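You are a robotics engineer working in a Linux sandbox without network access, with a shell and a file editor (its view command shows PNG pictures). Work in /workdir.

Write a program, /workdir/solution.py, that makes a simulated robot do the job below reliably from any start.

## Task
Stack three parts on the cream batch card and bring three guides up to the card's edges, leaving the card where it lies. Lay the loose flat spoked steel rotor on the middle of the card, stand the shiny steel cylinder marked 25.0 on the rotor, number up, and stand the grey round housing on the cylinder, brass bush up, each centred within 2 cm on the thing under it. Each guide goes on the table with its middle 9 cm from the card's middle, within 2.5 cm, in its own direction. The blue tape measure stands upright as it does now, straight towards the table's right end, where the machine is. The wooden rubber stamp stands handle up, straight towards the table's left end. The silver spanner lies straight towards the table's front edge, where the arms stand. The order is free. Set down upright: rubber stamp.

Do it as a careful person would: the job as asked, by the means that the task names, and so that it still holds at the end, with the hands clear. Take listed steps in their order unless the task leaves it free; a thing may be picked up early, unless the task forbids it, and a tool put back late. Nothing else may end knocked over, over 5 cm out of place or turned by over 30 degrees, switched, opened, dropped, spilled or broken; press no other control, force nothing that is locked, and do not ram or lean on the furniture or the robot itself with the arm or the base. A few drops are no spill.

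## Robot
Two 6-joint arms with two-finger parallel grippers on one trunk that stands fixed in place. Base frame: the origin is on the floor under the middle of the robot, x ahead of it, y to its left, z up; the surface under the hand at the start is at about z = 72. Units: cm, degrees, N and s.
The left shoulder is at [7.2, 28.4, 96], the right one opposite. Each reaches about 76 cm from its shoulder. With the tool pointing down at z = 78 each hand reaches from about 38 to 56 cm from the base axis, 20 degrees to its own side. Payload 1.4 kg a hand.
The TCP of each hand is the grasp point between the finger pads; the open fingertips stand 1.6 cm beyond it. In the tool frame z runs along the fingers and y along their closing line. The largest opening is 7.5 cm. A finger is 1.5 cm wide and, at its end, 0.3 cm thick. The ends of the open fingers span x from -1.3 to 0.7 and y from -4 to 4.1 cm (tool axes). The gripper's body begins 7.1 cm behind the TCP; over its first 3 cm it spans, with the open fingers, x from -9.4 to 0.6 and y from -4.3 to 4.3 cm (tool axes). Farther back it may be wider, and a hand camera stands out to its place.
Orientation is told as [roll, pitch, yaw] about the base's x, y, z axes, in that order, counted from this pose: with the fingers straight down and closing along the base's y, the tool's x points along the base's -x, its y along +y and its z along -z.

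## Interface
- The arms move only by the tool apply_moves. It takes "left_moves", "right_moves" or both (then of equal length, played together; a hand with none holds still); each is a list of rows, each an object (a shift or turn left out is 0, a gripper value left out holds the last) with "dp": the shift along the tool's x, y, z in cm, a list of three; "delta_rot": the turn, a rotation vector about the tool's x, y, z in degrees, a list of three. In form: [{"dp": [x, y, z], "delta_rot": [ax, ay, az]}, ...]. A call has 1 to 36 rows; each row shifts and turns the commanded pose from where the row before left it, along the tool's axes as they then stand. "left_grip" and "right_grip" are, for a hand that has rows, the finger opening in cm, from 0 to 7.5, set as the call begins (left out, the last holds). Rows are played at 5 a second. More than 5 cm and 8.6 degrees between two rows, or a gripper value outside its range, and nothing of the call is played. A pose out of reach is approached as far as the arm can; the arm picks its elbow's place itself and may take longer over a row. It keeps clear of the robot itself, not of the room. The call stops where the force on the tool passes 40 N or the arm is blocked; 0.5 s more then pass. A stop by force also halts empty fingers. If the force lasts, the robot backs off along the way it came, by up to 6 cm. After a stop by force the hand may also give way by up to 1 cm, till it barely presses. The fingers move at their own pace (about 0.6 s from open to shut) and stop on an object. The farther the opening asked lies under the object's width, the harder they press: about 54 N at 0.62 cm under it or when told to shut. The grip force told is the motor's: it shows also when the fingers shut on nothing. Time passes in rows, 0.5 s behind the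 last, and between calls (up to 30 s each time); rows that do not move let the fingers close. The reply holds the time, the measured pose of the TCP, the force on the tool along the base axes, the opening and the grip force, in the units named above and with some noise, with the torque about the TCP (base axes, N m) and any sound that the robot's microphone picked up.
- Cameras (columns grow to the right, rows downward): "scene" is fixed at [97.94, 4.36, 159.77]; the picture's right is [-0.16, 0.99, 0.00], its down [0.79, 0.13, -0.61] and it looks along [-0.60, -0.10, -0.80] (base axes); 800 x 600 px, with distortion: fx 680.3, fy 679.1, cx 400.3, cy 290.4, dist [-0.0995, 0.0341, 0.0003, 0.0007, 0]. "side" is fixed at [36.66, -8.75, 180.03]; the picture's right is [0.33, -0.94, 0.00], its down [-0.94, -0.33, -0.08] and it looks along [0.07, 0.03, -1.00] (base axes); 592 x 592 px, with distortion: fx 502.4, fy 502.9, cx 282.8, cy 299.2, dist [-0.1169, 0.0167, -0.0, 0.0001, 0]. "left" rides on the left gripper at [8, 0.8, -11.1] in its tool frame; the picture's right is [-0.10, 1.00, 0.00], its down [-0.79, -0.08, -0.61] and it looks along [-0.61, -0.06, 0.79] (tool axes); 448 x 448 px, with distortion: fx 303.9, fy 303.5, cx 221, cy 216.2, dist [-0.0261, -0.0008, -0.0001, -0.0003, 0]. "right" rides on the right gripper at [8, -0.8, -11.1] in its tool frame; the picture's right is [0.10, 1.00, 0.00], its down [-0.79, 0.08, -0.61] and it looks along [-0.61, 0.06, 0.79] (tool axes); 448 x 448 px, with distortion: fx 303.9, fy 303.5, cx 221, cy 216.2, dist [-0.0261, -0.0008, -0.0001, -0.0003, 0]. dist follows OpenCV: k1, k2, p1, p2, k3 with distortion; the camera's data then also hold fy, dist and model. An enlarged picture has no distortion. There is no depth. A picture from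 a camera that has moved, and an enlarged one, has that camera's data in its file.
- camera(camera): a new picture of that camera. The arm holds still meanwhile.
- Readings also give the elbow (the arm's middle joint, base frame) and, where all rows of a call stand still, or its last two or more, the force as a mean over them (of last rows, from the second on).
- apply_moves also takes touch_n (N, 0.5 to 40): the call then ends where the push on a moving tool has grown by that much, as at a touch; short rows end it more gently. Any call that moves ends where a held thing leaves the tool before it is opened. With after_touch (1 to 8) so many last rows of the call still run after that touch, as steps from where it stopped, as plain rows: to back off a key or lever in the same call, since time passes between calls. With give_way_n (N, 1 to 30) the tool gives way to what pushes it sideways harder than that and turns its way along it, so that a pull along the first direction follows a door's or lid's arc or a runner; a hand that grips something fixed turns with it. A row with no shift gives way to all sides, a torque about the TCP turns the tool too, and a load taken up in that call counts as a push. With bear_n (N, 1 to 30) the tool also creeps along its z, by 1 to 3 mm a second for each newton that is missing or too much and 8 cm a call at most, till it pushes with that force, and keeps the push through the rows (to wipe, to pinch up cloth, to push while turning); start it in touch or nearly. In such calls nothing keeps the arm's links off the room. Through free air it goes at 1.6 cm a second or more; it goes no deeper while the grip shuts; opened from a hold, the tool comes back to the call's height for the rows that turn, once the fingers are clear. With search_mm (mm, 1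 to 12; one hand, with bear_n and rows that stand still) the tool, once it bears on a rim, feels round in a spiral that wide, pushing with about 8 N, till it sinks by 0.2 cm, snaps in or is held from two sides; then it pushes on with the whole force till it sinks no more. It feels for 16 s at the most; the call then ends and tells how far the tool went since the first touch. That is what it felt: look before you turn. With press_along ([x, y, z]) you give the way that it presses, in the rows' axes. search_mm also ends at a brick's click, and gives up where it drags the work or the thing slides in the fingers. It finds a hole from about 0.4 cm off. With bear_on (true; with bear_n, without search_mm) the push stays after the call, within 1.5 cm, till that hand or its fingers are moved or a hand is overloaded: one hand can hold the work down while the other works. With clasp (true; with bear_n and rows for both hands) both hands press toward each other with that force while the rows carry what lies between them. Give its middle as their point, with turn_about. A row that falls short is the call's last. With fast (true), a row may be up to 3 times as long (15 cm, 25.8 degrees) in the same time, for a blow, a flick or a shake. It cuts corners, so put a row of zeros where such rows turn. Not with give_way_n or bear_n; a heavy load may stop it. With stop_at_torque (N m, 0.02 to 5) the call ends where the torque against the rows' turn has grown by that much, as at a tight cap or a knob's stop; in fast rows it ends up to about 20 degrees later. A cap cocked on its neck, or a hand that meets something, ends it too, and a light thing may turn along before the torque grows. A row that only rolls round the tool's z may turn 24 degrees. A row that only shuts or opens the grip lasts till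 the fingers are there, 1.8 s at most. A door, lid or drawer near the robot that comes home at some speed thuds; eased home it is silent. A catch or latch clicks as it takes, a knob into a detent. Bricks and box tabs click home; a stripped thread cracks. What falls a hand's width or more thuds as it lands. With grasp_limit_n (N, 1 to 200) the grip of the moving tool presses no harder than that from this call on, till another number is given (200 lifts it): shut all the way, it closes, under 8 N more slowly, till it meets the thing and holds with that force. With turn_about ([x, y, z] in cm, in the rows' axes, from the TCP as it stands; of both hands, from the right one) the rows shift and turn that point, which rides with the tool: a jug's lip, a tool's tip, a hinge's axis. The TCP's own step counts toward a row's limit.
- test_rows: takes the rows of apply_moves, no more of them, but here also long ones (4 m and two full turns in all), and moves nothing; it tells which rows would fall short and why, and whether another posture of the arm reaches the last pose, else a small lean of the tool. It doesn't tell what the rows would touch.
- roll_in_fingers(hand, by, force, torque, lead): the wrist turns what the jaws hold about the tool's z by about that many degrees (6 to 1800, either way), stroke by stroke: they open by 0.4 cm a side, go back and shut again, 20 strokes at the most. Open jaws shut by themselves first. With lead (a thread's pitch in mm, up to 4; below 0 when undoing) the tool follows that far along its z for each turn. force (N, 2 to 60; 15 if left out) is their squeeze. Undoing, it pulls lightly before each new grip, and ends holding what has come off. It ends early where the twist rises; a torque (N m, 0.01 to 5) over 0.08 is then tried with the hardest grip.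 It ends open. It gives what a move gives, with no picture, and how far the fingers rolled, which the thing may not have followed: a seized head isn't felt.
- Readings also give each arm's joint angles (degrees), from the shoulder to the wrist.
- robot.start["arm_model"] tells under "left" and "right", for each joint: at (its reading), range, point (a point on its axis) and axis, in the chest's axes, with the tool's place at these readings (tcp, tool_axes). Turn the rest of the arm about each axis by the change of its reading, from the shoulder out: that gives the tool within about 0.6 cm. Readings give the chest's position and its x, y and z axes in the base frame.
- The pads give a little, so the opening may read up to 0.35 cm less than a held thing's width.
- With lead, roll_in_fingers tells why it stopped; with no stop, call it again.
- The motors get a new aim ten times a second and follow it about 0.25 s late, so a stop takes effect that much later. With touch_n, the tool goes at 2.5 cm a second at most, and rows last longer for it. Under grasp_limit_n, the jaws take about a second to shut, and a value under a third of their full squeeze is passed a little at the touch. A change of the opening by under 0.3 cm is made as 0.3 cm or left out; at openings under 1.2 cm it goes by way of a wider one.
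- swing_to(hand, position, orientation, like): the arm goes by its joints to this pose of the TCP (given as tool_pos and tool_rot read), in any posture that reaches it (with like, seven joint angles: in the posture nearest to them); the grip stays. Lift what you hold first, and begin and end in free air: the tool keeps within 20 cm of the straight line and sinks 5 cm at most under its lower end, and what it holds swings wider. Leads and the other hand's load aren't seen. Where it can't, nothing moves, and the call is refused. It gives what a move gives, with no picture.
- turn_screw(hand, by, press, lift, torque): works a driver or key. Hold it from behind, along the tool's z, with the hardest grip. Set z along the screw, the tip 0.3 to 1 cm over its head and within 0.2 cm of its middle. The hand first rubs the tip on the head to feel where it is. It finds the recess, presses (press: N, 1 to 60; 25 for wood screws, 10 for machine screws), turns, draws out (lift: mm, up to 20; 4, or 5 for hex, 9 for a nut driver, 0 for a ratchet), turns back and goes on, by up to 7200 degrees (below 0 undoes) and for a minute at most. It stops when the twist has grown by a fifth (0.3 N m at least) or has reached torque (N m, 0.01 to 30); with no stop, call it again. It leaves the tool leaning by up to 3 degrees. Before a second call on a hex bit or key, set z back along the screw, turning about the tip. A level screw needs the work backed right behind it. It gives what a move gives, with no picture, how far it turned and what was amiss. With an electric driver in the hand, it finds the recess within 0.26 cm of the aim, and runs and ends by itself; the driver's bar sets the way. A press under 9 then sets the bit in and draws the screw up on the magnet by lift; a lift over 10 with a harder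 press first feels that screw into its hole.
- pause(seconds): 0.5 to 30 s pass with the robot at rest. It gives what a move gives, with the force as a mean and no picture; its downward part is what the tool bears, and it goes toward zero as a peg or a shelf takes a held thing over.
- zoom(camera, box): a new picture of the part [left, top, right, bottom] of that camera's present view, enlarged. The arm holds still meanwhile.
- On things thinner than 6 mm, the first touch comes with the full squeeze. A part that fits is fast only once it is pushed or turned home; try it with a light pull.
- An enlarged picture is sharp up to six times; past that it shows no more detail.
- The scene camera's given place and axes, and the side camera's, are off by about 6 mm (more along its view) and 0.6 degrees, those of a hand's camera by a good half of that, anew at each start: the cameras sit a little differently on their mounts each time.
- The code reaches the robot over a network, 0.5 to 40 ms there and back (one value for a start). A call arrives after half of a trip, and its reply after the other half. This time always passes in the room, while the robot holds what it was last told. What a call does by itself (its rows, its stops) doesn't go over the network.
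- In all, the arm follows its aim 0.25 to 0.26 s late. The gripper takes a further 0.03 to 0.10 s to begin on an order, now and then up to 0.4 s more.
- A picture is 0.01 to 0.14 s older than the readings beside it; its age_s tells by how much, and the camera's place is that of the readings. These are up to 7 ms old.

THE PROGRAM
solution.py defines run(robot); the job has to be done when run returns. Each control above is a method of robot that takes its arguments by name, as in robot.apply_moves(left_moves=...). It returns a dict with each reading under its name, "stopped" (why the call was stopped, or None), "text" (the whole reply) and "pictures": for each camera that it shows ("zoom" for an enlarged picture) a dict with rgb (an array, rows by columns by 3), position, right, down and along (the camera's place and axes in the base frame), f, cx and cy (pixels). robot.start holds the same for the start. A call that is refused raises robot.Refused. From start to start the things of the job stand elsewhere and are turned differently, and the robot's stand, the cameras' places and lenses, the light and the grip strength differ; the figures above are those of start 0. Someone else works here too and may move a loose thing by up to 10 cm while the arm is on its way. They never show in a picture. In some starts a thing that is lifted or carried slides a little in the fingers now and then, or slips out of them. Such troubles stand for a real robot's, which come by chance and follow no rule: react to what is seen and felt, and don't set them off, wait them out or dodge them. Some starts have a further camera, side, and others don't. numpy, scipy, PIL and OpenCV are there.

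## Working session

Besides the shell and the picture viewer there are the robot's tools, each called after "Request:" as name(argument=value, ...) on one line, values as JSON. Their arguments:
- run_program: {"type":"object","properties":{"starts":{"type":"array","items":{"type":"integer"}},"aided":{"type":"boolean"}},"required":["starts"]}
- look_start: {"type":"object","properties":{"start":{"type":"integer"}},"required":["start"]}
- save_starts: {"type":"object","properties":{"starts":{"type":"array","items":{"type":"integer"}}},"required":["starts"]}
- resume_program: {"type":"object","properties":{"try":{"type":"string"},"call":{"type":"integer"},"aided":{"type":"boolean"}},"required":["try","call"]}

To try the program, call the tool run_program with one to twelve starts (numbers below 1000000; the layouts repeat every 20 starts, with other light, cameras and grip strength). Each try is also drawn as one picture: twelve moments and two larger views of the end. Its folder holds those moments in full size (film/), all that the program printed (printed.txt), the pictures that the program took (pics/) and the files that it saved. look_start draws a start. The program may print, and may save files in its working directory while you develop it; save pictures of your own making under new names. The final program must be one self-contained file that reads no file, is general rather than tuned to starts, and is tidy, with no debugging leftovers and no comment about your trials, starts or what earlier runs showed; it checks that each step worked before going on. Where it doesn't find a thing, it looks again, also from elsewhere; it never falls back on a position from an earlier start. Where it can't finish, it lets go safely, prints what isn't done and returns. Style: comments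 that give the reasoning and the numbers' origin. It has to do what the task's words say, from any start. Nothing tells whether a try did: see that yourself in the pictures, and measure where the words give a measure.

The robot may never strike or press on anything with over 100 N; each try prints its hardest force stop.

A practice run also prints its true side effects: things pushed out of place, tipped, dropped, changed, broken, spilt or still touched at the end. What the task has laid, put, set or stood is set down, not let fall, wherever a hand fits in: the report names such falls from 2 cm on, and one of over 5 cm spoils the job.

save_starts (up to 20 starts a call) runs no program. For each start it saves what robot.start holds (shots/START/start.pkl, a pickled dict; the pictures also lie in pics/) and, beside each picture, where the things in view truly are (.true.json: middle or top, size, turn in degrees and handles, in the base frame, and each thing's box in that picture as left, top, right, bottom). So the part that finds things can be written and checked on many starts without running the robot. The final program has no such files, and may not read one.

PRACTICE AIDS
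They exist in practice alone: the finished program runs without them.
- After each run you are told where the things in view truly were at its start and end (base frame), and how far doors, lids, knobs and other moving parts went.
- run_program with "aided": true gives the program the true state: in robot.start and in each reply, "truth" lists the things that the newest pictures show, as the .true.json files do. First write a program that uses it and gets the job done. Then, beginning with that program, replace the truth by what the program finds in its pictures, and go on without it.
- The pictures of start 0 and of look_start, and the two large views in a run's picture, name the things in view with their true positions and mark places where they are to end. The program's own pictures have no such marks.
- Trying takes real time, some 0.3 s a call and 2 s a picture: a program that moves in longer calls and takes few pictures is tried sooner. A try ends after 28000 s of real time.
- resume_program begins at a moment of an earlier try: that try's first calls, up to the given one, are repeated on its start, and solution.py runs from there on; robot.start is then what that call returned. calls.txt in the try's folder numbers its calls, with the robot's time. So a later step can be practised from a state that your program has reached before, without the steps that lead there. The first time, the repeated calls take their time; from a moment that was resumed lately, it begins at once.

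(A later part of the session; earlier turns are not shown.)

```bash
cd /workdir && cat src/4_belief.py src/5_plan.py
```

```text
# ---------------------------------------------------------------- what is where

Thing = namedtuple('Thing', 'pose hand under')    # pose: in the base frame, or in the holding hand's


class Belief:
    """A Kalman filter over named blocks of six errors each:

    a fixed camera:   shift and turn from where it is told to be
    (hand, 'mount'):  the same for that hand's camera, in tool axes
    (hand, 'joints'): what the joints' true angles differ by from their readings
    (hand, 'play'):   shift and turn of the tool from backlash and bending; it fades with travel
    a thing:          shift and turn from the pose noted in self.things

    The starting spreads are the ones that the robot's description gives.  Those of the play
    are what is left in the hands' pictures once steady joint errors are fitted."""

    PLAY = np.array([0.2, 0.2, 0.2, 0.35, 0.35, 0.35])

    def __init__(self):
        keys = ['scene', 'side', *itertools.product(HANDS, ('mount', 'joints', 'play')), *SHAPES]
        self.index = {key: np.arange(6) + 6 * i for i, key in enumerate(keys)}
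        self.x, self.P = np.zeros(6 * len(keys)), np.zeros((6 * len(keys),) * 2)
        self.things, self.carried = {}, set()
        self.q, self.opening = {}, {}       # each hand's latest readings
        for camera in ('scene', 'side'):
            self.restart(camera, [0.7] * 3 + [0.6] * 3)
        for hand in HANDS:
            self.restart((hand, 'mount'), [0.3] * 3 + [0.4] * 3)
            self.restart((hand, 'joints'), [1.2, 1.2, 1.5, 2.2, 2.2, 2.2])
            self.restart((hand, 'play'), self.PLAY)

    def restart(self, key, sigma):
        self.fade(key, 0, sigma)

    def fade(self, key, keep, sigma):
        """Keep a share of what is known of a block and fill up with new doubt."""
        i = self.index[key]
        self.x[i] *= keep
        self.P[i] *= keep
        self.P[:, i] *= keep
        self.loosen(key, np.sqrt(1 - keep ** 2) * np.asarray(sigma))

    def loosen(self, key, sigma):
        i = self.index[key]
        self.P[i, i] += np.square(sigma)

    def read(self, reply):
        for hand in HANDS:
            q = inverse(hand, *read_pose(reply, hand))
            if hand in self.q:
                travel = np.abs(q - self.q[hand]).max()
                self.fade((hand, 'play'), np.exp(-travel / 40), self.PLAY)
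            self.q[hand], self.opening[hand] = q, reply[hand + '_opening']

    # ---- poses, for the estimate or for a trial state x

    def error(self, key, x=None):
        return (self.x if x is None else x)[self.index[key]]

    def tool(self, hand, x=None):
        pose = forward(hand, self.q[hand] + self.error((hand, 'joints'), x))
        return shifted(pose, self.error((hand, 'play'), x))

    def readings_for(self, hand, pose):
        """The joint readings at which the tool truly has this pose, or these poses."""
        play = self.error((hand, 'play'))
        return inverse(hand, pose[0] - play[:3], spin(-play[3:]) @ pose[1]) - self.error((hand, 'joints'))

    def camera(self, view, x=None):
        if view.camera not in HANDS:
            return shifted(view.told, self.error(view.camera, x))
        mount = compose(invert(forward(view.camera, self.q[view.camera])), view.told)
        return compose(self.tool(view.camera, x), shifted(mount, self.error((view.camera, 'mount'), x)))

    def pose(self, name, x=None):
        thing = self.things[name]
        pose = shifted(thing.pose, self.error(name, x))
        return compose(self.tool(thing.hand, x), pose) if thing.hand else pose

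    def bodies(self, name):
        pose = self.pose(name)
        return [place(pose, part) for part in SHAPES[name].parts]

    def arm(self, hand):
        return arm_bodies(hand, self.q[hand] + self.error((hand, 'joints')), self.opening[hand])

    # ---- things come, go and change hands

    def stand(self, name, p, yaw, under=None, doubt=3.0):
        """Note a thing as upright on the table, or on the part under it."""
        z = self.pose(under)[0][2] + SHAPES[under].height if under else TABLE
        self.things[name] = Thing((np.r_[p[:2], z], turn(Z, yaw)), None, under)
        height, tilt = (0.1, 2) if under else (0.03, 0.2)
        self.restart(name, [doubt, doubt, height, tilt, tilt, 10 if SHAPES[name].period else 0])

    def hold(self, name, hand):
        """Note a thing as held: the pads centre it and square it to their faces."""
        p, R = compose(invert(self.tool(hand)), self.pose(name))
        if GRIPS[name].lengthwise:
            R = R @ turn(Z, -wrap(np.degrees(np.arctan2(R[1, 0], R[1, 1])), 180))
        self.things[name] = Thing((p * [1, 0, 1], R), hand, None)
        self.carried.add(name)
        self.restart(name, [0.2, 0.1, 0.2, 1.5, 2, 1.5])
        self.fade((hand, 'play'), 0.7, self.PLAY)

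    def allow_slip(self, name, amount):
        """A held thing may have slid along the pads, and turned about where they pinch it."""
        R = self.things[name].pose[1]
        lever = np.radians(np.cross(Y, -R[:, 2] * (GRIPS[name].tip + GRIPS[name].depth)))
        ways = amount * np.array([np.r_[0.5 * X, 0, 0, 0], np.r_[0.5 * Z, 0, 0, 0], 6 * np.r_[lever, Y]])
        self.P[np.ix_(self.index[name], self.index[name])] += ways.T @ ways

    def allow_nudge(self, name, cm):
        """A standing thing may have been shifted, and turned to match."""
        shape = SHAPES[name]
        self.loosen(name, [cm, cm, 0, 0, 0, np.degrees(cm / shape.radius) / 2 if shape.period else 0])

    def doubt(self, name, hand):
        """The spread of a thing's place as a hand would meet it."""
        spread = self.linearise(lambda x: compose(invert(self.tool(hand, x)), self.pose(name, x)),
                                [name, (hand, 'joints'), (hand, 'play')], np.zeros(6))[2]
        return np.sqrt(np.diag(spread)[:3].max())

    def standing(self):
        return [name for name, thing in self.things.items() if not thing.hand]

    def held(self, hand):
        return next((name for name, thing in self.things.items() if thing.hand == hand), None)

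    def on_top_of(self, name):
        return next((other for other, thing in self.things.items() if thing.under == name), None)

    def forget(self, name):
        """Drop a thing, and all that stood on it, from what is known."""
        while name in self.things:
            del self.things[name]
            name = self.on_top_of(name)

    # ---- pictures

    def view(self, camera, picture):
        view = View(camera, picture)
        view.pose = self.camera(view)
        if camera in HANDS:
            to_camera = compose(invert(view.pose), self.tool(camera))
            view.nearby = [place(to_camera, body) for body in gripper(self.opening[camera])]
        return view

    def clear_for(self, view, name, others):
        """Mask of the pixels in which neither an arm nor one of the others can hide a thing."""
        def distance(thing):
            return np.linalg.norm(place(self.pose(thing), SHAPES[thing].middle) - view.pose[0])

        nearer = [other for other in others if other in self.things and other not in (name, CARD)
                  and (name == CARD or name not in self.things or distance(other) < distance(name))]
        bodies = [body for other in nearer for body in self.bodies(other)]
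        return view.clear(bodies + [body for hand in HANDS if hand != view.camera for body in self.arm(hand)])

    def linearise(self, apparent, keys, noise):
        """Slope of an apparent pose over some blocks of the state, and that pose's covariance."""
        guess, H = apparent(self.x), np.zeros((6, len(self.x)))
        for i in {i for key in keys for i in self.index[key]}:
            x = self.x.copy()
            x[i] += 0.01
            H[:, i] = difference(apparent(x), guess) / 0.01
        return guess, H, H @ self.P @ H.T + np.diag(np.square(noise))

    def update(self, guess, H, spread, found):
        """Take in a fit that was made against 'spread', so it already is the posterior."""
        gain = self.P @ H.T @ np.linalg.inv(spread)
        self.x += gain @ difference(found.pose, guess)
        self.P -= gain @ (spread - found.spread) @ gain.T
        self.P = (self.P + self.P.T) / 2

    def see_fingers(self, view):
        """Learn from its view of the fingers how a hand's camera is mounted."""
        hand, view = view.camera, copy.copy(view)
        view.nearby, view.pose = [], self.camera(view)

        def apparent(x):
            return compose(view.pose, compose(invert(self.camera(view, x)), self.tool(hand, x)))

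        guess, H, spread = self.linearise(apparent, [(hand, 'mount')], [0.03] * 3 + [0.1] * 3)
        found = fit(view, Shape(fingers(self.opening[hand])), guess, spread, view.clear())
        if found.good:
            self.update(guess, H, spread, found)
        return found.good

    def see(self, view, name, rough=True):
        """Fit a known thing to a view.  True: seen; False: not there; None: out of sight.
        Without 'rough' the thing is known to lie within a pixel or two of where it is noted."""
        view.pose, shape, pose = self.camera(view), SHAPES[name], self.pose(name)
        depth = view.depth(place(pose, shape.middle))
        if depth < 4:
            return None
        clear = self.clear_for(view, name, self.things)
        in_sight = pick(clear, view.project(place(pose, outline(view, shape, pose, 60)[0]))).mean()
        if in_sight < 0.35:
            return None

        def apparent(x):
            return compose(view.pose, compose(invert(self.camera(view, x)), self.pose(name, x)))

        holder = self.things[name].hand
        keys = [name] + ([] if view.camera in HANDS else [view.camera])
        keys += itertools.product({holder, view.camera} & set(HANDS), ('mount', 'joints', 'play'))
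        # A fit is good to about a thousandth or two of the distance; looks at a glancing angle
        # or in glare are the worst.
        guess, H, spread = self.linearise(apparent, keys, [0.04 + 0.0012 * depth] * 3 + [0.5] * 3)
        # A held thing can only slide and turn in the plane of the pads.
        frame = self.tool(holder)[1].T[[2, 0, 1]] if holder else np.eye(3)
        found = fit(view, shape, guess, spread, clear, frame, rough)
        if found.good:
            self.update(guess, H, spread, found)
            return True
        return False if in_sight > 0.6 else None

    def discover(self, view, name):
        """Search a view for a thing, and note it where it is found."""
        view.pose = self.camera(view)
        # SHAPES lists the most telling things first, and those cannot be mistaken for later ones.
        # Nor can a thing be mistaken that has been in a hand.
        order = list(SHAPES)
        sure = [other for other in self.things if other != name
                and (order.index(other) < order.index(name) or other in self.carried or name == CARD)]
        base = UNDER.get(name) if name in self.carried and UNDER.get(name) in self.standing() else None
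        found = search(view, SHAPES[name], self.clear_for(view, name, set(sure) - {base}))
        if not found:
            return False
        p, under = found.pose[0], None
        # A part that lies in line with the top of the one it belongs on stands on it.
        if base:
            top, ray = self.pose(base)[0] + SHAPES[base].height * Z, p - view.pose[0]
            there = p + ray * (top[2] - p[2]) / ray[2]
            if np.linalg.norm(there - top) < 2.5 and found.marks > 0.5:
                p, under = there, base
        rivals = [other for other in self.standing() if not under and CARD not in (name, other)
                  and np.linalg.norm(self.pose(other)[0] - p) < 2.5]
        if set(rivals) & set(sure):
            return False
        for other in rivals:
            self.forget(other)
        self.stand(name, p, yaw_of(found.pose[1]), under, doubt=5)
        if not self.see(view, name, rough=False) and name != CARD:
            self.forget(name)
        return name in self.things


# ---------------------------------------------------------------- planning

# width: between the pads; opening: while the fingers pass it; tip: the fingertips' height over
# the thing's foot; depth: from the tips to the middle of the pinch; lengthwise: the fingers
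# have to close square to the thing's length; weight: as the arm's sag shows it.
Grip = namedtuple('Grip', 'width opening tip depth lengthwise weight')
GRIPS = {
    ROTOR: Grip(5.4, 7.5, 0, 0.4, False, 1.1),          # its rim is only 0.85 high
    CYLINDER: Grip(4.8, 7.0, 0.35, 1.0, False, 3.3),
    HOUSING: Grip(4.8, 7.0, 0.35, 0.9, False, 0.6),
    TAPE: Grip(3.2, 6.0, 2.4, 1.9, True, 2.5),
    STAMP: Grip(3.1, 5.6, 4.4, 1.8, False, 0.4),        # by the knob, so it hangs upright
    SPANNER: Grip(1.3, 3.6, 0, 0.35, True, 0.7),        # its shaft lies from 0.25 to 0.6 high
}
# Each guide's offset from the card's middle, its yaw along the card's edge, and how far it may
# be turned from that before a corner would come to lie on the card.
BESIDE = {TAPE: (-9 * Y, 0, 18), STAMP: (9 * Y, 0, 25), SPANNER: (-9 * X, 90, 15)}

# Where a thing is to stand: yaw is None if any will do, under is None on the table or card.
Spot = namedtuple('Spot', 'p yaw slack under')
Plan = namedtuple('Plan', 'cost hand heading tilt')
NO_PLAN = Plan(np.inf, None, 0, 0)
DIRECTIONS = np.vstack([Z] + [ring(np.cos(a), np.sin(a), count=24) for a in np.radians([-30, 0, 20, 40, 60, 75])])
HOVER = 6.0      # the first look is taken from this much farther back along the fingers
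LIFT = 2.0       # a load is lifted by this much before it travels
# Parked, the hands are over the beam's ends, out of the cameras' and each other's way.
PARK = {'right': (np.array([24., -35, 98]), aimed(-12, 15)), 'left': (np.array([21., 43, 98]), aimed(40, 15))}


def goal_of(belief, name):
    if name in UNDER:
        return Spot(belief.pose(UNDER[name])[0] + SHAPES[UNDER[name]].height * Z, None, 0, UNDER[name])
    offset, yaw, slack = BESIDE.get(name, (0, None, 0))
    return Spot(belief.pose(CARD)[0] + offset, yaw, slack, None)


def yaw_cost(spot, yaw):
    if spot.yaw is None:
        return np.zeros(np.shape(yaw))
    off = np.abs(wrap(yaw - spot.yaw, 180))
    return np.where(off <= spot.slack, 2 * (off / spot.slack) ** 2, np.inf)


def grasp_pose(name, foot, R):
    """The tool's pose, or poses, with these axes that grip a thing standing at 'foot'."""
    grip = GRIPS[name]
    # The pinch lies on the blade's middle line, moved towards the corner that a tilt puts lowest.
    pinch = [-0.3 * grip.depth, 0, FINGER[0][0] - grip.depth] - 0.4 * R[..., 2, :1] * X
    p = foot - (R @ pinch[..., None])[..., 0]
    p[..., 2] = foot[2] + grip.tip - (R[..., 2, :] @ FINGERTIP.T).min(-1)
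    return p, R


def over(name, pose, farther=0):
    """From a grasp back along the fingers, till their tips are 1.5 cm higher than the thing."""
    p, R = pose
    back = (SHAPES[name].height - GRIPS[name].tip + 1.5) / -R[..., 2, 2:] + farther
    return p - back * R[..., 2], R


def sample(way, step):
    """Poses along straight legs through the given ones.  They lie at most 'step' cm apart, 2.5
    degrees counting as 1 cm, and closer towards both ends, which eases the start and stop."""
    points, turns = np.array([p for p, _ in way]), Rotation.from_matrix([R for _, R in way])
    legs = np.maximum(np.linalg.norm(np.diff(points, axis=0), axis=1),
                      np.degrees((turns[1:] * turns[:-1].inv()).magnitude()) / 2.5)
    marks = np.r_[0, np.cumsum(legs + 1e-6)]
    count = max(int(marks[-1] / step) + 3, 5)       # under a second the arm would overshoot
    pace = np.cumsum(np.minimum(np.minimum(np.arange(count) + 1, count - np.arange(count)), 3))
    along = np.minimum(pace / pace[-1] * marks[-1], marks[-1])
    return np.stack([np.interp(along, marks, c) for c in points.T], 1), Slerp(marks, turns)(along).as_matrix()


class Room:
    """What one hand has to keep clear of.  Each body is kept as how far it reaches in a fixed
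    set of directions; a gap along any of them is a lower bound of the true distance."""

    def __init__(self, belief, hand, without=(), alone=True):
        """'alone': the other hand will have been parked."""
        self.belief, self.hand = belief, hand
        standing = belief.standing()
        places = np.array([belief.pose(name)[0] for name in standing] + [[0, 0, 0]])
        # The bins (16 cm high) and the machine stand beyond all things and beyond the work area.
        back, right = max(places[:, 0].max() + 9, WORK_AREA[1] + 1), min(places[:, 1].min() - 13, -53)
        fixed = [PLATFORM, lattice((back, 200), (-200, 200), (0, TABLE + 17)),
                 lattice((-200, 200), (-200, right), (0, 300))]
        other = HANDS[1 - HANDS.index(hand)]
        arm = arm_bodies(other, inverse(other, *PARK[other]), 7.5) if alone else belief.arm(other)
        padded = [(body, 0.5) for body in fixed] + [(body, 2) for body in arm]
        padded += [(body, 1.2 if name == BOTTLE else 0) for name in standing
                   if name != CARD and name not in without for body in belief.bodies(name)]
        self.reach = np.array([(body @ DIRECTIONS.T).max(0) + pad for body, pad in padded], np.float32)

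    def gap(self, body):
        low = (body @ DIRECTIONS.T).min(-2).astype(np.float32)
        return (low[..., None, :] - self.reach).max(-1).min(-1)

    def check(self, poses, opening, load=()):
        """For each tool pose the joints' margin, and the gap around the arm and its load."""
        margin = joint_margin(self.belief.readings_for(self.hand, poses))
        gap, reached = np.full(margin.shape, -9.0), margin > -5
        poses = poses[0][reached], poses[1][reached]
        bodies = arm_bodies(self.hand, inverse(self.hand, *poses), opening)
        gaps = [self.gap(body) for body in bodies + [place(poses, body) for body in load]]
        gaps += [body[..., 2].min(-1) - TABLE for body in bodies[4:]]      # only the blades may go low
        gap[reached] = np.min(gaps, 0)
        return margin, gap

    def cost(self, poses, opening):
        """Poses cost more near a joint's limit or an obstacle, and cannot be used at either."""
        margin, gap = self.check(poses, opening)
        cost = 3 * ramp(-margin, -20, 0) ** 2 + 6 * ramp(-gap, -3, -0.5) ** 2
        return np.where((margin > 0) & (gap > 0.5), cost, np.inf)

    def grasp_cost(self, name, poses):
        """The cost of working at a grasp: the empty hand comes and goes along its fingers, the
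        loaded one from above."""
        return np.max([self.cost(pose, GRIPS[name].opening)
                       for pose in (poses, over(name, poses), raised(poses, LIFT))], 0)


def parts_under(belief, spot):
    names = [spot.under]
    while names[-1]:
        names.append(belief.things[names[-1]].under)
    return names


def plan_transfer(belief, name, start, yaw, spot, hands=HANDS):
    """The best way to grip a thing at 'start' so that it can also be set down on 'spot'.  The
    tilt is the same at both, which keeps the thing upright; far places need up to 45 degrees."""
    grip, best = GRIPS[name], NO_PLAN
    tilts, headings = np.arange(-20., 51, 5), np.arange(-120., 121, 7.5)
    banks = np.array([0., -8, 8, -16, 16] if name == SPANNER else [0.])      # a flat thing may land on an edge
    first = wrap(yaw + np.array([0, 180])) if grip.lengthwise else headings
    body = place((spot.p, turn(Z, spot.yaw or 0)), SHAPES[name].corners)
    for hand in hands:
        def costs(room, p, heading, R):
            aside = wrap(heading - yaw_of((p - FOOT[hand])[:, None]))
            return room.grasp_cost(name, grasp_pose(name, p, R)) + (0 if grip.lengthwise else (aside / 60) ** 2)

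        room = Room(belief, hand, [name, *parts_under(belief, spot)])
        if room.gap(body) < 0.8:
            break
        heading, tilt, bank = np.meshgrid(headings, tilts, banks, indexing='ij')
        put = (costs(room, spot.p, heading, aimed(heading, tilt, bank)) + (bank / 10) ** 2).min(2)
        if np.isinf(put).all():
            continue
        room = Room(belief, hand, [name, *parts_under(belief, Spot(start, None, 0, belief.things[name].under))])
        heading, tilt = np.meshgrid(first, tilts, indexing='ij')
        R = aimed(heading, tilt)
        take = costs(room, start, heading, R) + 0.3 * room.cost(over(name, grasp_pose(name, start, R), HOVER), 7.5)
        turned = yaw_cost(spot, yaw + headings - first[:, None])
        total = take + (put + turned[:, :, None]).min(1) + ((tilts - 8) / 25) ** 2
        i, j = np.unravel_index(total.argmin(), total.shape)
        if total[i, j] < best.cost:
            best = Plan(total[i, j], hand, first[i], tilts[j])
    return best


def put_pose(belief, name, spot, yaw, bank):
    """The tool's pose, or poses, that stand the held thing on a spot."""
    R = turn(Z, yaw) @ turn(X, bank)
    p = spot.p - Z * (R[..., 2, :] @ SHAPES[name].corners.T).min(-1)[..., None] * (np.abs(bank) > 0)[..., None]
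    tool = invert(shifted(belief.things[name].pose, belief.error(name)))
    return p + R @ tool[0], R @ tool[1]


def plan_put(belief, name, spot):
    """The best yaw and bank to set the held thing down with, as it now lies in the hand."""
    hand = belief.things[name].hand
    room = Room(belief, hand, parts_under(belief, spot))
    yaw, bank = np.meshgrid(np.arange(-180., 180, 3), [0., -8, 8, -16, 16] if name == SPANNER else [0.])
    pose = put_pose(belief, name, spot, yaw, bank)
    aside = wrap(yaw_of(-pose[1]) - yaw_of((spot.p - FOOT[hand])[:, None]))
    cost = (room.grasp_cost(name, pose) + (0 if GRIPS[name].lengthwise else (aside / 60) ** 2)
            + yaw_cost(spot, yaw) + (bank / 10) ** 2)
    cost[room.gap(place((spot.p, turn(Z, yaw)), SHAPES[name].corners)) < 0.5] = np.inf
    best = np.unravel_index(cost.argmin(), cost.shape)
    return None if np.isinf(cost[best]) else (yaw[best], bank[best])


def on_table(ground, p, beyond):
    """Whether p lies within the hull of the places where things have stood, or little beyond."""
    return cv2.pointPolygonTest(cv2.convexHull(np.float32(ground)[:, :2].copy()), tuple(p[:2]), True) > -beyond


def spare_spots(belief, name, ground, near):
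    """Free places on the table to set a thing aside on, those close to 'near' first."""
    room = Room(belief, HANDS[0], [name])
    taken = [belief.pose(CARD)[0] + offset for offset in (0, *(b[0] for b in BESIDE.values()))]
    x0, x1, y0, y1 = WORK_AREA
    spots = []
    for p in sorted(lattice(np.arange(x0, x1, 2.), np.arange(y0, y1, 2.), (TABLE,)),
                    key=lambda p: np.linalg.norm(p - near)):
        if (on_table(ground, p, -1) and all(np.linalg.norm(p - spot.p) > 5 for spot in spots)
                and np.linalg.norm(p - taken, axis=1).min() > SHAPES[name].radius + 4.5
                and room.gap(p + lathe(*[(SHAPES[name].radius, z) for z in (0, SHAPES[name].height)])) > 2.5):
            spots.append(Spot(p, BESIDE[name][1] if GRIPS[name].lengthwise else None, 60, None))
    return spots


def plan_route(belief, hand, goal, opening, ground):
    """Waypoints to a goal: up, across by way of one point, and down.  A load is kept low and
    over the table, so that it has not far to fall should it slip."""
    room, start, name = Room(belief, hand, alone=False), belief.tool(hand), belief.held(hand)
    load = [place(invert(start), body) for body in belief.bodies(name)] if name else []
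    ends = room.check((np.array([start[0], goal[0]]), np.array([start[1], goal[1]])), opening, load)
    across = goal[0] - start[0]
    sideways, half_turned = unit(np.cross(Z, across)), spin(spin_of(goal[1] @ start[1].T) / 2) @ start[1]
    options = []
    for rise, aside, level in itertools.product((0, 2, 4, 7, 10, 14, 18), range(-24, 25, 4), (True, False)):
        ups = rise + level * np.maximum([across[2], -across[2]], 0)
        via = start[0] + across / 2 + aside * sideways + ups.mean() * Z
        if aside == 0 or not name or on_table(ground, via, 3):
            way = [start, raised(start, ups[0]), (via, half_turned), raised(goal, ups[1]), goal]
            length = sum(np.linalg.norm(b[0] - a[0]) for a, b in zip(way, way[1:]))
            options.append((0.05 * length + (0.5 * rise if name else 0) + 0.01 * abs(aside), way))
    best = np.inf, None
    for cost, way in sorted(options, key=lambda option: option[0]):
        if cost > best[0]:
            break
        margin, gap = room.check(sample(way, 2), opening, load)
        if margin.min() > min(0, ends[0].min() - 1) and gap.min() > min(1, ends[1].min() - 0.2):
            best = min(best, (cost + 2 * (ramp(-gap, -3, 0) ** 2).sum(), way), key=lambda option: option[0])
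    return best[1]
```

```bash
cd /workdir && cat src/6_job.py
```

```text
# ---------------------------------------------------------------- moving

class Setback(Exception):
    """A step did not go as it should; the job takes stock and tries again."""


class Arm:
    """Moves one hand to true poses.  Each joint is a spring with friction: it sags under a
    load and stays a dead band behind its command.  So the command leads by both."""

    # Measured as the gap between command and reading: N m per radian, and degrees.
    STIFFNESS = np.array([80, 80, 80, 10, 10, 10])
    BAND = np.array([0.11, 0.2, 0.38, 0.3, 0.3, 0.26])

    def __init__(self, robot, belief, hand):
        self.robot, self.belief, self.hand = robot, belief, hand
        self.command = belief.q[hand]       # the commanded pose, as joint angles
        self.lead = np.zeros(6)             # what it was last meant to lead the joints by

    def give(self, q):
        """For each joint: the lead that bears 1 N at the tool, the dead band, and the way up."""
        rise = forward(self.hand, q + np.eye(6))[0][:, 2] - forward(self.hand, q)[0][2]     # cm a degree
        lever = np.degrees(rise) / 100
        # The shoulder's friction grows with its load, by 1.2 degrees a metre of reach.
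        band = self.BAND + 1.2 * np.abs(lever) * (np.arange(6) == 1)
        return np.degrees(lever / self.STIFFNESS), band, np.clip(lever / 0.05, -1, 1)

    def play(self, commands, opening=None):
        """Send these commands, one a row, and a still row so that the hand comes to rest."""
        rows, before = [], self.command
        for command in commands:
            change = difference(forward(self.hand, command), forward(self.hand, before))
            parts = int(np.linalg.norm(change.reshape(2, 3) / [[4.5], [8]], axis=1).max()) + 1      # a row's limits
            poses = list(zip(*forward(self.hand, np.linspace(before, command, parts + 1))))
            steps = [compose(invert(a), b) for a, b in zip(poses, poses[1:])]
            rows += [{'dp': p.tolist(), 'delta_rot': spin_of(R).tolist()} for p, R in steps]
            before = command
        rows.append({})
        grip = {} if opening is None else {self.hand + '_grip': opening}
        for i in range(0, len(rows), 36):
            reply = self.robot.apply_moves(**{self.hand + '_moves': rows[i:i + 36]}, **grip)
            self.belief.read(reply)
            if reply['stopped']:
                break
        # A stop puts the command where the hand is.
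        self.command = self.belief.q[self.hand] if reply['stopped'] else before
        name = self.belief.held(self.hand)
        if name and self.belief.opening[self.hand] < GRIPS[name].width - 0.9:
            self.belief.forget(name)
            raise Setback(f'the {name} has slipped out of the fingers')
        if reply['stopped']:
            raise Setback(f'the {self.hand} arm has {reply["stopped"]}')

    def move(self, way, step=1.0, opening=None):
        """Go along straight legs through these poses, 'step' cm a row."""
        belief = self.belief
        q, name = belief.q[self.hand], belief.held(self.hand)
        aims = belief.readings_for(self.hand, sample([belief.tool(self.hand), *way], step))
        if joint_margin(aims).min() < min(-6, joint_margin(q) - 1):
            raise Setback(f'the {self.hand} hand cannot reach where it has to go')
        # 'side' is the edge of its band that each joint is at; it changes within 0.1 degrees.
        side, commands = np.clip((aims[2] - q) / 0.1, -1, 1), []
        for before, aim in zip([q, q, *aims], [q, *aims]):
            sag, band, _ = self.give(aim)
            side = np.clip(side + (aim - before) / 0.1, -1, 1)
            self.lead = (GRIPS[name].weight if name else 0) * sag + side * band
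            commands.append(aim + self.lead)
        # The slack is taken up first, so that all joints start together.
        self.play([(self.command + commands[0]) / 2, *commands], opening)

    def miss(self, pose):
        """How far the hand is from a pose, 15 degrees counting as 1 cm."""
        return np.linalg.norm(difference(self.belief.tool(self.hand), pose) / [1, 1, 1, 15, 15, 15])

    def trust_readings(self, pose):
        """A hand that ends well off its aim in free air shows that the command is not where it
        is thought to be, as may be after a stop."""
        if self.miss(pose) > 0.7:
            self.command = self.belief.q[self.hand] + self.lead

    def settle(self, pose, within):
        """Go to a pose nearby, and mend what friction leaves of the way."""
        aim = pose[0]
        for _ in range(3):
            if self.miss(pose) > within:
                self.move([(aim, pose[1])], 0.6)
                aim = aim + 0.5 * (pose[0] - self.belief.tool(self.hand)[0])
                if self.miss(pose) > 1.5:
                    raise Setback(f'something holds the {self.hand} hand back')

    def lean(self, force, side):
        """Push straight up with this force, or down, with friction taken up to that side."""
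        q = self.belief.q[self.hand]
        sag, band, up = self.give(q)
        self.play(np.linspace(self.command, q + force * sag + side * up * band, 5)[1:])

    def touch_down(self):
        """Lean down with 1.5 N till the hand stays put; in free air that sinks it 0.3 cm or more."""
        top = height = self.belief.tool(self.hand)[0][2]
        while top - height < 3:
            self.lean(-1.5, -1)
            before, height = height, self.belief.tool(self.hand)[0][2]
            if before - height < 0.12:
                return
        raise Setback(f'the {self.hand} hand meets nothing to rest on')

    def grip(self, opening):
        """Work the fingers with the arm at ease, so that it neither jumps nor drags their tips."""
        self.lean(0, 0.5)
        self.play([self.command] * 3, opening)


# ---------------------------------------------------------------- the job

# Lookouts for the hands' cameras (y, heading, tilt), high enough to clear anything on the table.
LOOKOUTS = {'right': [(-30, 0, 0), (-14, 15, 15), (-32, -10, 25)], 'left': [(22, -5, 25), (10, -20, 0)]}
# Nearer than this to its goal a thing counts as in place: about half of what the task allows,
# and for the cylinder well within the rotor's raised hub, which alone carries it.
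IN_PLACE = {ROTOR: 1.0, CYLINDER: 0.6, HOUSING: 0.9, TAPE: 1.3, STAMP: 1.3, SPANNER: 1.3}


class Job:
    def __init__(self, robot):
        self.robot, self.belief = robot, Belief()
        self.belief.read(robot.start)
        self.arms = {hand: Arm(robot, self.belief, hand) for hand in HANDS}
        self.fixed = [camera for camera in ('scene', 'side') if camera in robot.start['pictures']]
        self.mounted = set()      # hands whose camera has been squared with their fingers
        self.ground = []          # places where things have stood, so there is table
        self.lost = set()         # things that the last search has not found
        self.suspect = set()      # things that a look has missed, or that may have been knocked
        self.tries = 0            # attempts at setting down what is held now

    # ---- looking

    def snap(self, hand):
        return self.belief.view(hand, self.robot.camera(camera=hand)['pictures'][hand])

    def enlarged(self, camera, points):
        """A fixed camera's view of some points, enlarged at least twice; None if out of sight."""
        whole = View(camera, self.robot.start['pictures'][camera])
        uv = whole.project(points)
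        low, high = np.clip(uv.min(0), 0, whole.size), np.clip(uv.max(0), 0, whole.size)
        if (high - low).min() < 40:
            return None
        counts = np.ceil((high - low) / (0.45 * whole.size)).astype(int)
        size = (high - low + 30 * (counts - 1)) / counts          # tiles overlap by 30 pixels
        corners = [low + (size - 30) * cell for cell in np.ndindex(*counts)]
        tiles = [self.robot.zoom(camera=camera, box=[int(n) for n in (*c, *(c + size))]) for c in corners]
        return self.belief.view(camera, stitch([tile['pictures']['zoom'] for tile in tiles]))

    def see_all(self, view, first=None, within=np.inf):
        """Fit the known things to a view, the near ones first; what was seen of each."""
        belief = self.belief
        distance = {name: np.linalg.norm(belief.pose(name)[0] - view.pose[0]) for name in belief.things}
        names = sorted(distance, key=lambda name: (name != first, distance[name]))
        seen = {name: belief.see(view, name) for name in names if distance[name] < within and name != BOTTLE}
        self.suspect |= {name for name in seen if seen[name] is False}
        self.suspect -= {name for name in seen if seen[name]}
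        return seen

    def look(self, hand, first=None):
        belief, view = self.belief, self.snap(hand)
        if hand not in self.mounted and not belief.held(hand) and belief.see_fingers(view):
            self.mounted.add(hand)
            view = belief.view(hand, view.picture)
        return self.see_all(view, first, 45)

    def look_from_afar(self, name):
        """Fit a thing to the fixed cameras' pictures, till one of them has seen it."""
        box, verdict = place(self.belief.pose(name), SHAPES[name].box), None
        for camera in self.fixed:
            view = self.enlarged(camera, np.vstack([box + d for d in lattice((-5, 5), (-5, 5), (0,))]))
            seen = view and self.belief.see(view, name)
            if seen:
                self.suspect.discard(name)
                return True
            verdict = verdict if seen is None else False
        return verdict

    def check_suspects(self):
        """Forget those that are not where they were.  Of a stack only the top shows well."""
        belief = self.belief
        for name in [*reversed(STACK), *GUIDES]:
            if name in self.suspect and name in belief.standing() and not belief.on_top_of(name):
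                belief.allow_nudge(name, 0.5)
                if self.look_from_afar(name) is False:
                    belief.forget(name)
        # The card's edges are faint, so it takes a sighting elsewhere to count as moved.
        if CARD in self.suspect and CARD in belief.things and not self.look_from_afar(CARD):
            belief.discover(self.whole_table(self.fixed[0]), CARD)
        self.suspect.clear()

    def whole_table(self, camera):
        x0, x1, y0, y1 = WORK_AREA
        return self.enlarged(camera, lattice(np.linspace(x0 - 3, x1 + 5, 5), np.linspace(y0 - 3, y1 + 3, 5),
                                             (TABLE, TABLE + SHAPES[BOTTLE].height)))

    def wide_views(self):
        """Views of the table, at rising cost: as the arms stand, with them parked, and from the
        hands' lookouts.  A hand that holds something stays where it is."""
        free = [hand for hand in HANDS if not self.belief.held(hand)]
        if not all(self.parked(hand) for hand in free):
            if self.belief.things:
                yield self.whole_table(self.fixed[0])
            self.park(*free)
        for camera in self.fixed:
            yield self.whole_table(camera)
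        for hand in free if free == list(HANDS) else ():
            for y, heading, tilt in LOOKOUTS[hand]:
                self.travel(hand, (np.array([32., y, 99]), aimed(heading, tilt)), 7.5)
                yield self.snap(hand)
            self.park(hand)

    def find_missing(self):
        """Search for the things that are not known, till all are found or no view is left."""
        belief = self.belief
        for view in filter(None, self.wide_views()):
            self.see_all(view)          # known things show how this camera is off
            for name in SHAPES:
                if name not in belief.things and belief.discover(view, name):
                    self.ground.append(belief.pose(name)[0])
            if set(SHAPES) - self.lost <= set(belief.things):
                break
        self.lost = set(SHAPES) - set(belief.things)

    # ---- getting about

    def travel(self, hand, goal, opening=None):
        belief, arm = self.belief, self.arms[hand]
        way = plan_route(belief, hand, goal, max(opening or 0, belief.opening[hand]), self.ground)
        if way is None:
            raise Setback(f'there is no clear way for the {hand} hand')
        arm.move(way[1:], 2 if belief.held(hand) else 3, opening)
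        arm.trust_readings(goal)

    def parked(self, hand):
        return self.arms[hand].miss(PARK[hand]) < 4

    def park(self, *hands):
        for hand in hands:
            if not self.parked(hand):
                self.travel(hand, PARK[hand])

    def back_off(self, hand):
        """Bring a load clear of what is under it, or an empty hand above all six things."""
        belief, name = self.belief, self.belief.held(hand)
        p, R = belief.tool(hand)
        rise = TABLE + LIFT - belief.pose(name)[0][2] if name else TABLE + 11.5 - p[2]
        if rise > 0.5:
            room = Room(belief, hand, [thing for thing in SHAPES if thing != BOTTLE])
            ends = p + rise * np.array([Z, R[:, 2] / R[2, 2]])
            margin, gap = room.check((ends, np.array([R, R])), belief.opening[hand])
            self.arms[hand].move([(ends[np.minimum(np.minimum(margin, gap), 2).argmax()], R)])

    # ---- one thing from here to there

    def sight(self, hand, name, nudge):
        """Make sure that a standing thing is where it is thought to be.  A fixed camera's word
        will do if the hand's errors are known well enough."""
        belief = self.belief
        belief.allow_nudge(name, nudge)
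        if not (self.look(hand, name).get(name) or self.look_from_afar(name) and belief.doubt(name, hand) < 0.45):
            belief.forget(name)
            raise Setback(f'the {name} is not where it was')

    def pick_up(self, name, spot, plan):
        belief, hand, arm, grip = self.belief, plan.hand, self.arms[plan.hand], GRIPS[name]

        def grasp():
            p, R = belief.pose(name)
            square = wrap(yaw_of(R) - plan.heading, 180) if grip.lengthwise else 0
            return grasp_pose(name, p, aimed(plan.heading + square, plan.tilt))

        self.park(*(other for other in HANDS if other != hand))
        self.travel(hand, over(name, grasp(), HOVER), 7.5)
        # The fixed cameras go first: unlike the hand's, they cannot take a thing that somebody
        # has moved for an error of the arm.
        belief.allow_nudge(name, 0.3)
        if self.look_from_afar(name) is False:
            belief.allow_nudge(name, 2)
        self.sight(hand, name, 0.12 * SHAPES[name].radius)
        p, R = belief.pose(name)
        plan = plan_transfer(belief, name, p, yaw_of(R), spot or goal_of(belief, name), [hand])
        if plan is NO_PLAN:
            raise Setback(f'seen from near, the {name} cannot be taken this way')
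        self.travel(hand, over(name, grasp()), grip.opening)
        self.sight(hand, name, 0.2)
        arm.settle(over(name, grasp()), 0.4)
        arm.settle(raised(grasp(), 0.4), 0.5)
        belief.allow_nudge(name, 0.1)
        self.look(hand, name)
        if grip.tip:
            arm.settle(grasp(), 0.2)
        else:       # a flat thing is taken with the fingertips on the table
            arm.settle(raised(grasp(), 0.15), 0.2)
            arm.touch_down()
        arm.grip(0)
        if abs(belief.opening[hand] - grip.width) > 0.6:
            arm.grip(grip.opening)
            belief.forget(name)
            raise Setback(f'the fingers have missed the {name}')
        belief.hold(name, hand)
        self.tries = 0
        arm.move([raised(belief.tool(hand), LIFT)], 0.6)

    def look_at_load(self, hand, name, slip):
        self.belief.allow_slip(name, slip)
        self.look(hand, name)
        if self.belief.doubt(name, hand) > 0.35:
            self.look_from_afar(name)

    def put_down(self, name, spot):
        """Set the held thing down on a spare spot or, with None, in its place."""
        belief, hand = self.belief, self.belief.things[name].hand
        self.tries += 1

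        def target():
            return spot or goal_of(belief, name)

        self.look_at_load(hand, name, 0.7)
        turned = plan_put(belief, name, target())
        if turned is None:
            raise Setback(f'the {name} cannot be set down in its place')
        self.travel(hand, raised(put_pose(belief, name, target(), *turned), LIFT))
        for slip, height, within in ((1, 1.3, 0.4), (0.3, 0.5, 0.2), (0.2, 0.1, 0.15)):
            self.look_at_load(hand, name, slip)
            support = target().under or CARD
            if not spot and support in self.suspect and self.look_from_afar(support) is False and self.tries < 2:
                raise Setback(f'the {support} is not where it was')
            self.arms[hand].settle(raised(put_pose(belief, name, target(), *turned), height), within)
        self.let_go(hand, target().under)
        self.sight(hand, name, 0)

    def let_go(self, hand, under=None):
        """Lower the load till it stands, open the fingers and draw them out."""
        belief, arm, name = self.belief, self.arms[hand], self.belief.held(hand)
        arm.touch_down()
        p, R = belief.pose(name)
        belief.stand(name, p, yaw_of(R), under, doubt=0.6)
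        arm.grip(min(GRIPS[name].width + 1.6, 7.5))
        belief.fade((hand, 'play'), 0.7, belief.PLAY)
        arm.move([over(name, belief.tool(hand), 1.5)], 0.7)

    # ---- what to do next

    def in_place(self, name):
        belief, under = self.belief, UNDER.get(name)
        if CARD not in belief.things or name not in belief.standing() or belief.things[name].under != under:
            return False
        offset = np.linalg.norm((belief.pose(name)[0] - goal_of(belief, name).p)[:2])
        return offset < IN_PLACE[name] and (not under or self.in_place(under))

    def waiting(self):
        """The things whose turn it could be: the stack's next part, and any guide."""
        names = [name for name in STACK if not self.in_place(name)][:1]
        names += [name for name in GUIDES if not self.in_place(name)]
        return [name for name in names if name in self.belief.things and CARD in self.belief.things]

    def next_move(self):
        """The thing to move next, a spare spot for it or None for its place, and the plan."""
        belief, options = self.belief, []
        for name in self.waiting():
            if not belief.on_top_of(name):
                p, R = belief.pose(name)
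                plan = plan_transfer(belief, name, p, yaw_of(R), goal_of(belief, name))
                if plan.cost < 8:
                    return name, None, plan
                options.append((plan.cost, name, None, plan))
        # No easy way is left.  A stop on the way allows another tilt or hand, and frees a place.
        for name in self.waiting():
            goal, top = goal_of(belief, name), name
            while belief.on_top_of(top):
                top = belief.on_top_of(top)
            p, R = belief.pose(top)
            for spot in spare_spots(belief, top, self.ground, (p + goal.p) / 2)[:6]:
                plan = plan_transfer(belief, top, p, yaw_of(R), spot)
                if plan is not NO_PLAN:
                    onward = plan_transfer(belief, top, spot.p, spot.yaw or 0, goal).cost if top == name else 0
                    options.append((5 + plan.cost + min(onward, 50), top, spot, plan))
        cost, *move = min(options, key=lambda option: option[0], default=(np.inf,))
        return move if cost < np.inf else None

    def unload(self, hand):
        """Set down what a setback has left in a hand: in its place, aside, or straight down."""
        belief, name = self.belief, self.belief.held(hand)
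        spots = [None] if self.tries < 2 and name in self.waiting() else []
        spots += spare_spots(belief, name, self.ground, belief.pose(name)[0])[:12] if self.tries < 4 else []
        for spot in spots:
            if plan_put(belief, name, spot or goal_of(belief, name)):
                return self.put_down(name, spot)
        self.let_go(hand)
        belief.forget(name)

    def step(self):
        """Do the next thing that is due; False if there is none."""
        belief = self.belief
        self.check_suspects()
        if set(SHAPES) - self.lost - set(belief.things):
            self.find_missing()
        for hand in HANDS:
            if belief.held(hand):
                self.unload(hand)
                return True
        move = self.next_move()
        if move:
            name, spot, plan = move
            self.pick_up(name, spot, plan)
            self.put_down(name, spot)
            return True
        # The end is looked at with the hands away.  What was hidden before may show now.
        if all(self.parked(hand) for hand in HANDS):
            return False
        self.park(*HANDS)
        self.suspect, self.lost = set(belief.things), self.lost & {BOTTLE}
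        return True

    def run(self):
        belief, troubled = self.belief, False
        for hand in HANDS:
            if belief.see_fingers(belief.view(hand, self.robot.start['pictures'][hand])):
                self.mounted.add(hand)
        for left in range(40, 0, -1):        # eight steps are needed; the rest is for setbacks
            try:
                if troubled:
                    troubled, self.suspect = False, set(belief.things)
                    for hand in HANDS:
                        self.back_off(hand)
                if left <= 4:
                    for hand in filter(belief.held, HANDS):
                        self.tries = max(self.tries, 6 - left)
                        self.unload(hand)
                    self.park(*HANDS)
                if left <= 4 or not self.step():
                    break
            except (Setback, self.robot.Refused) as setback:
                print('Setback:', setback)
                troubled = True
        undone = [name for name in STACK + GUIDES if not self.in_place(name)]
        print('Not in place: ' + ', '.join(undone) if undone else 'All six things are in place.')


def run(robot):
    Job(robot).run()
```

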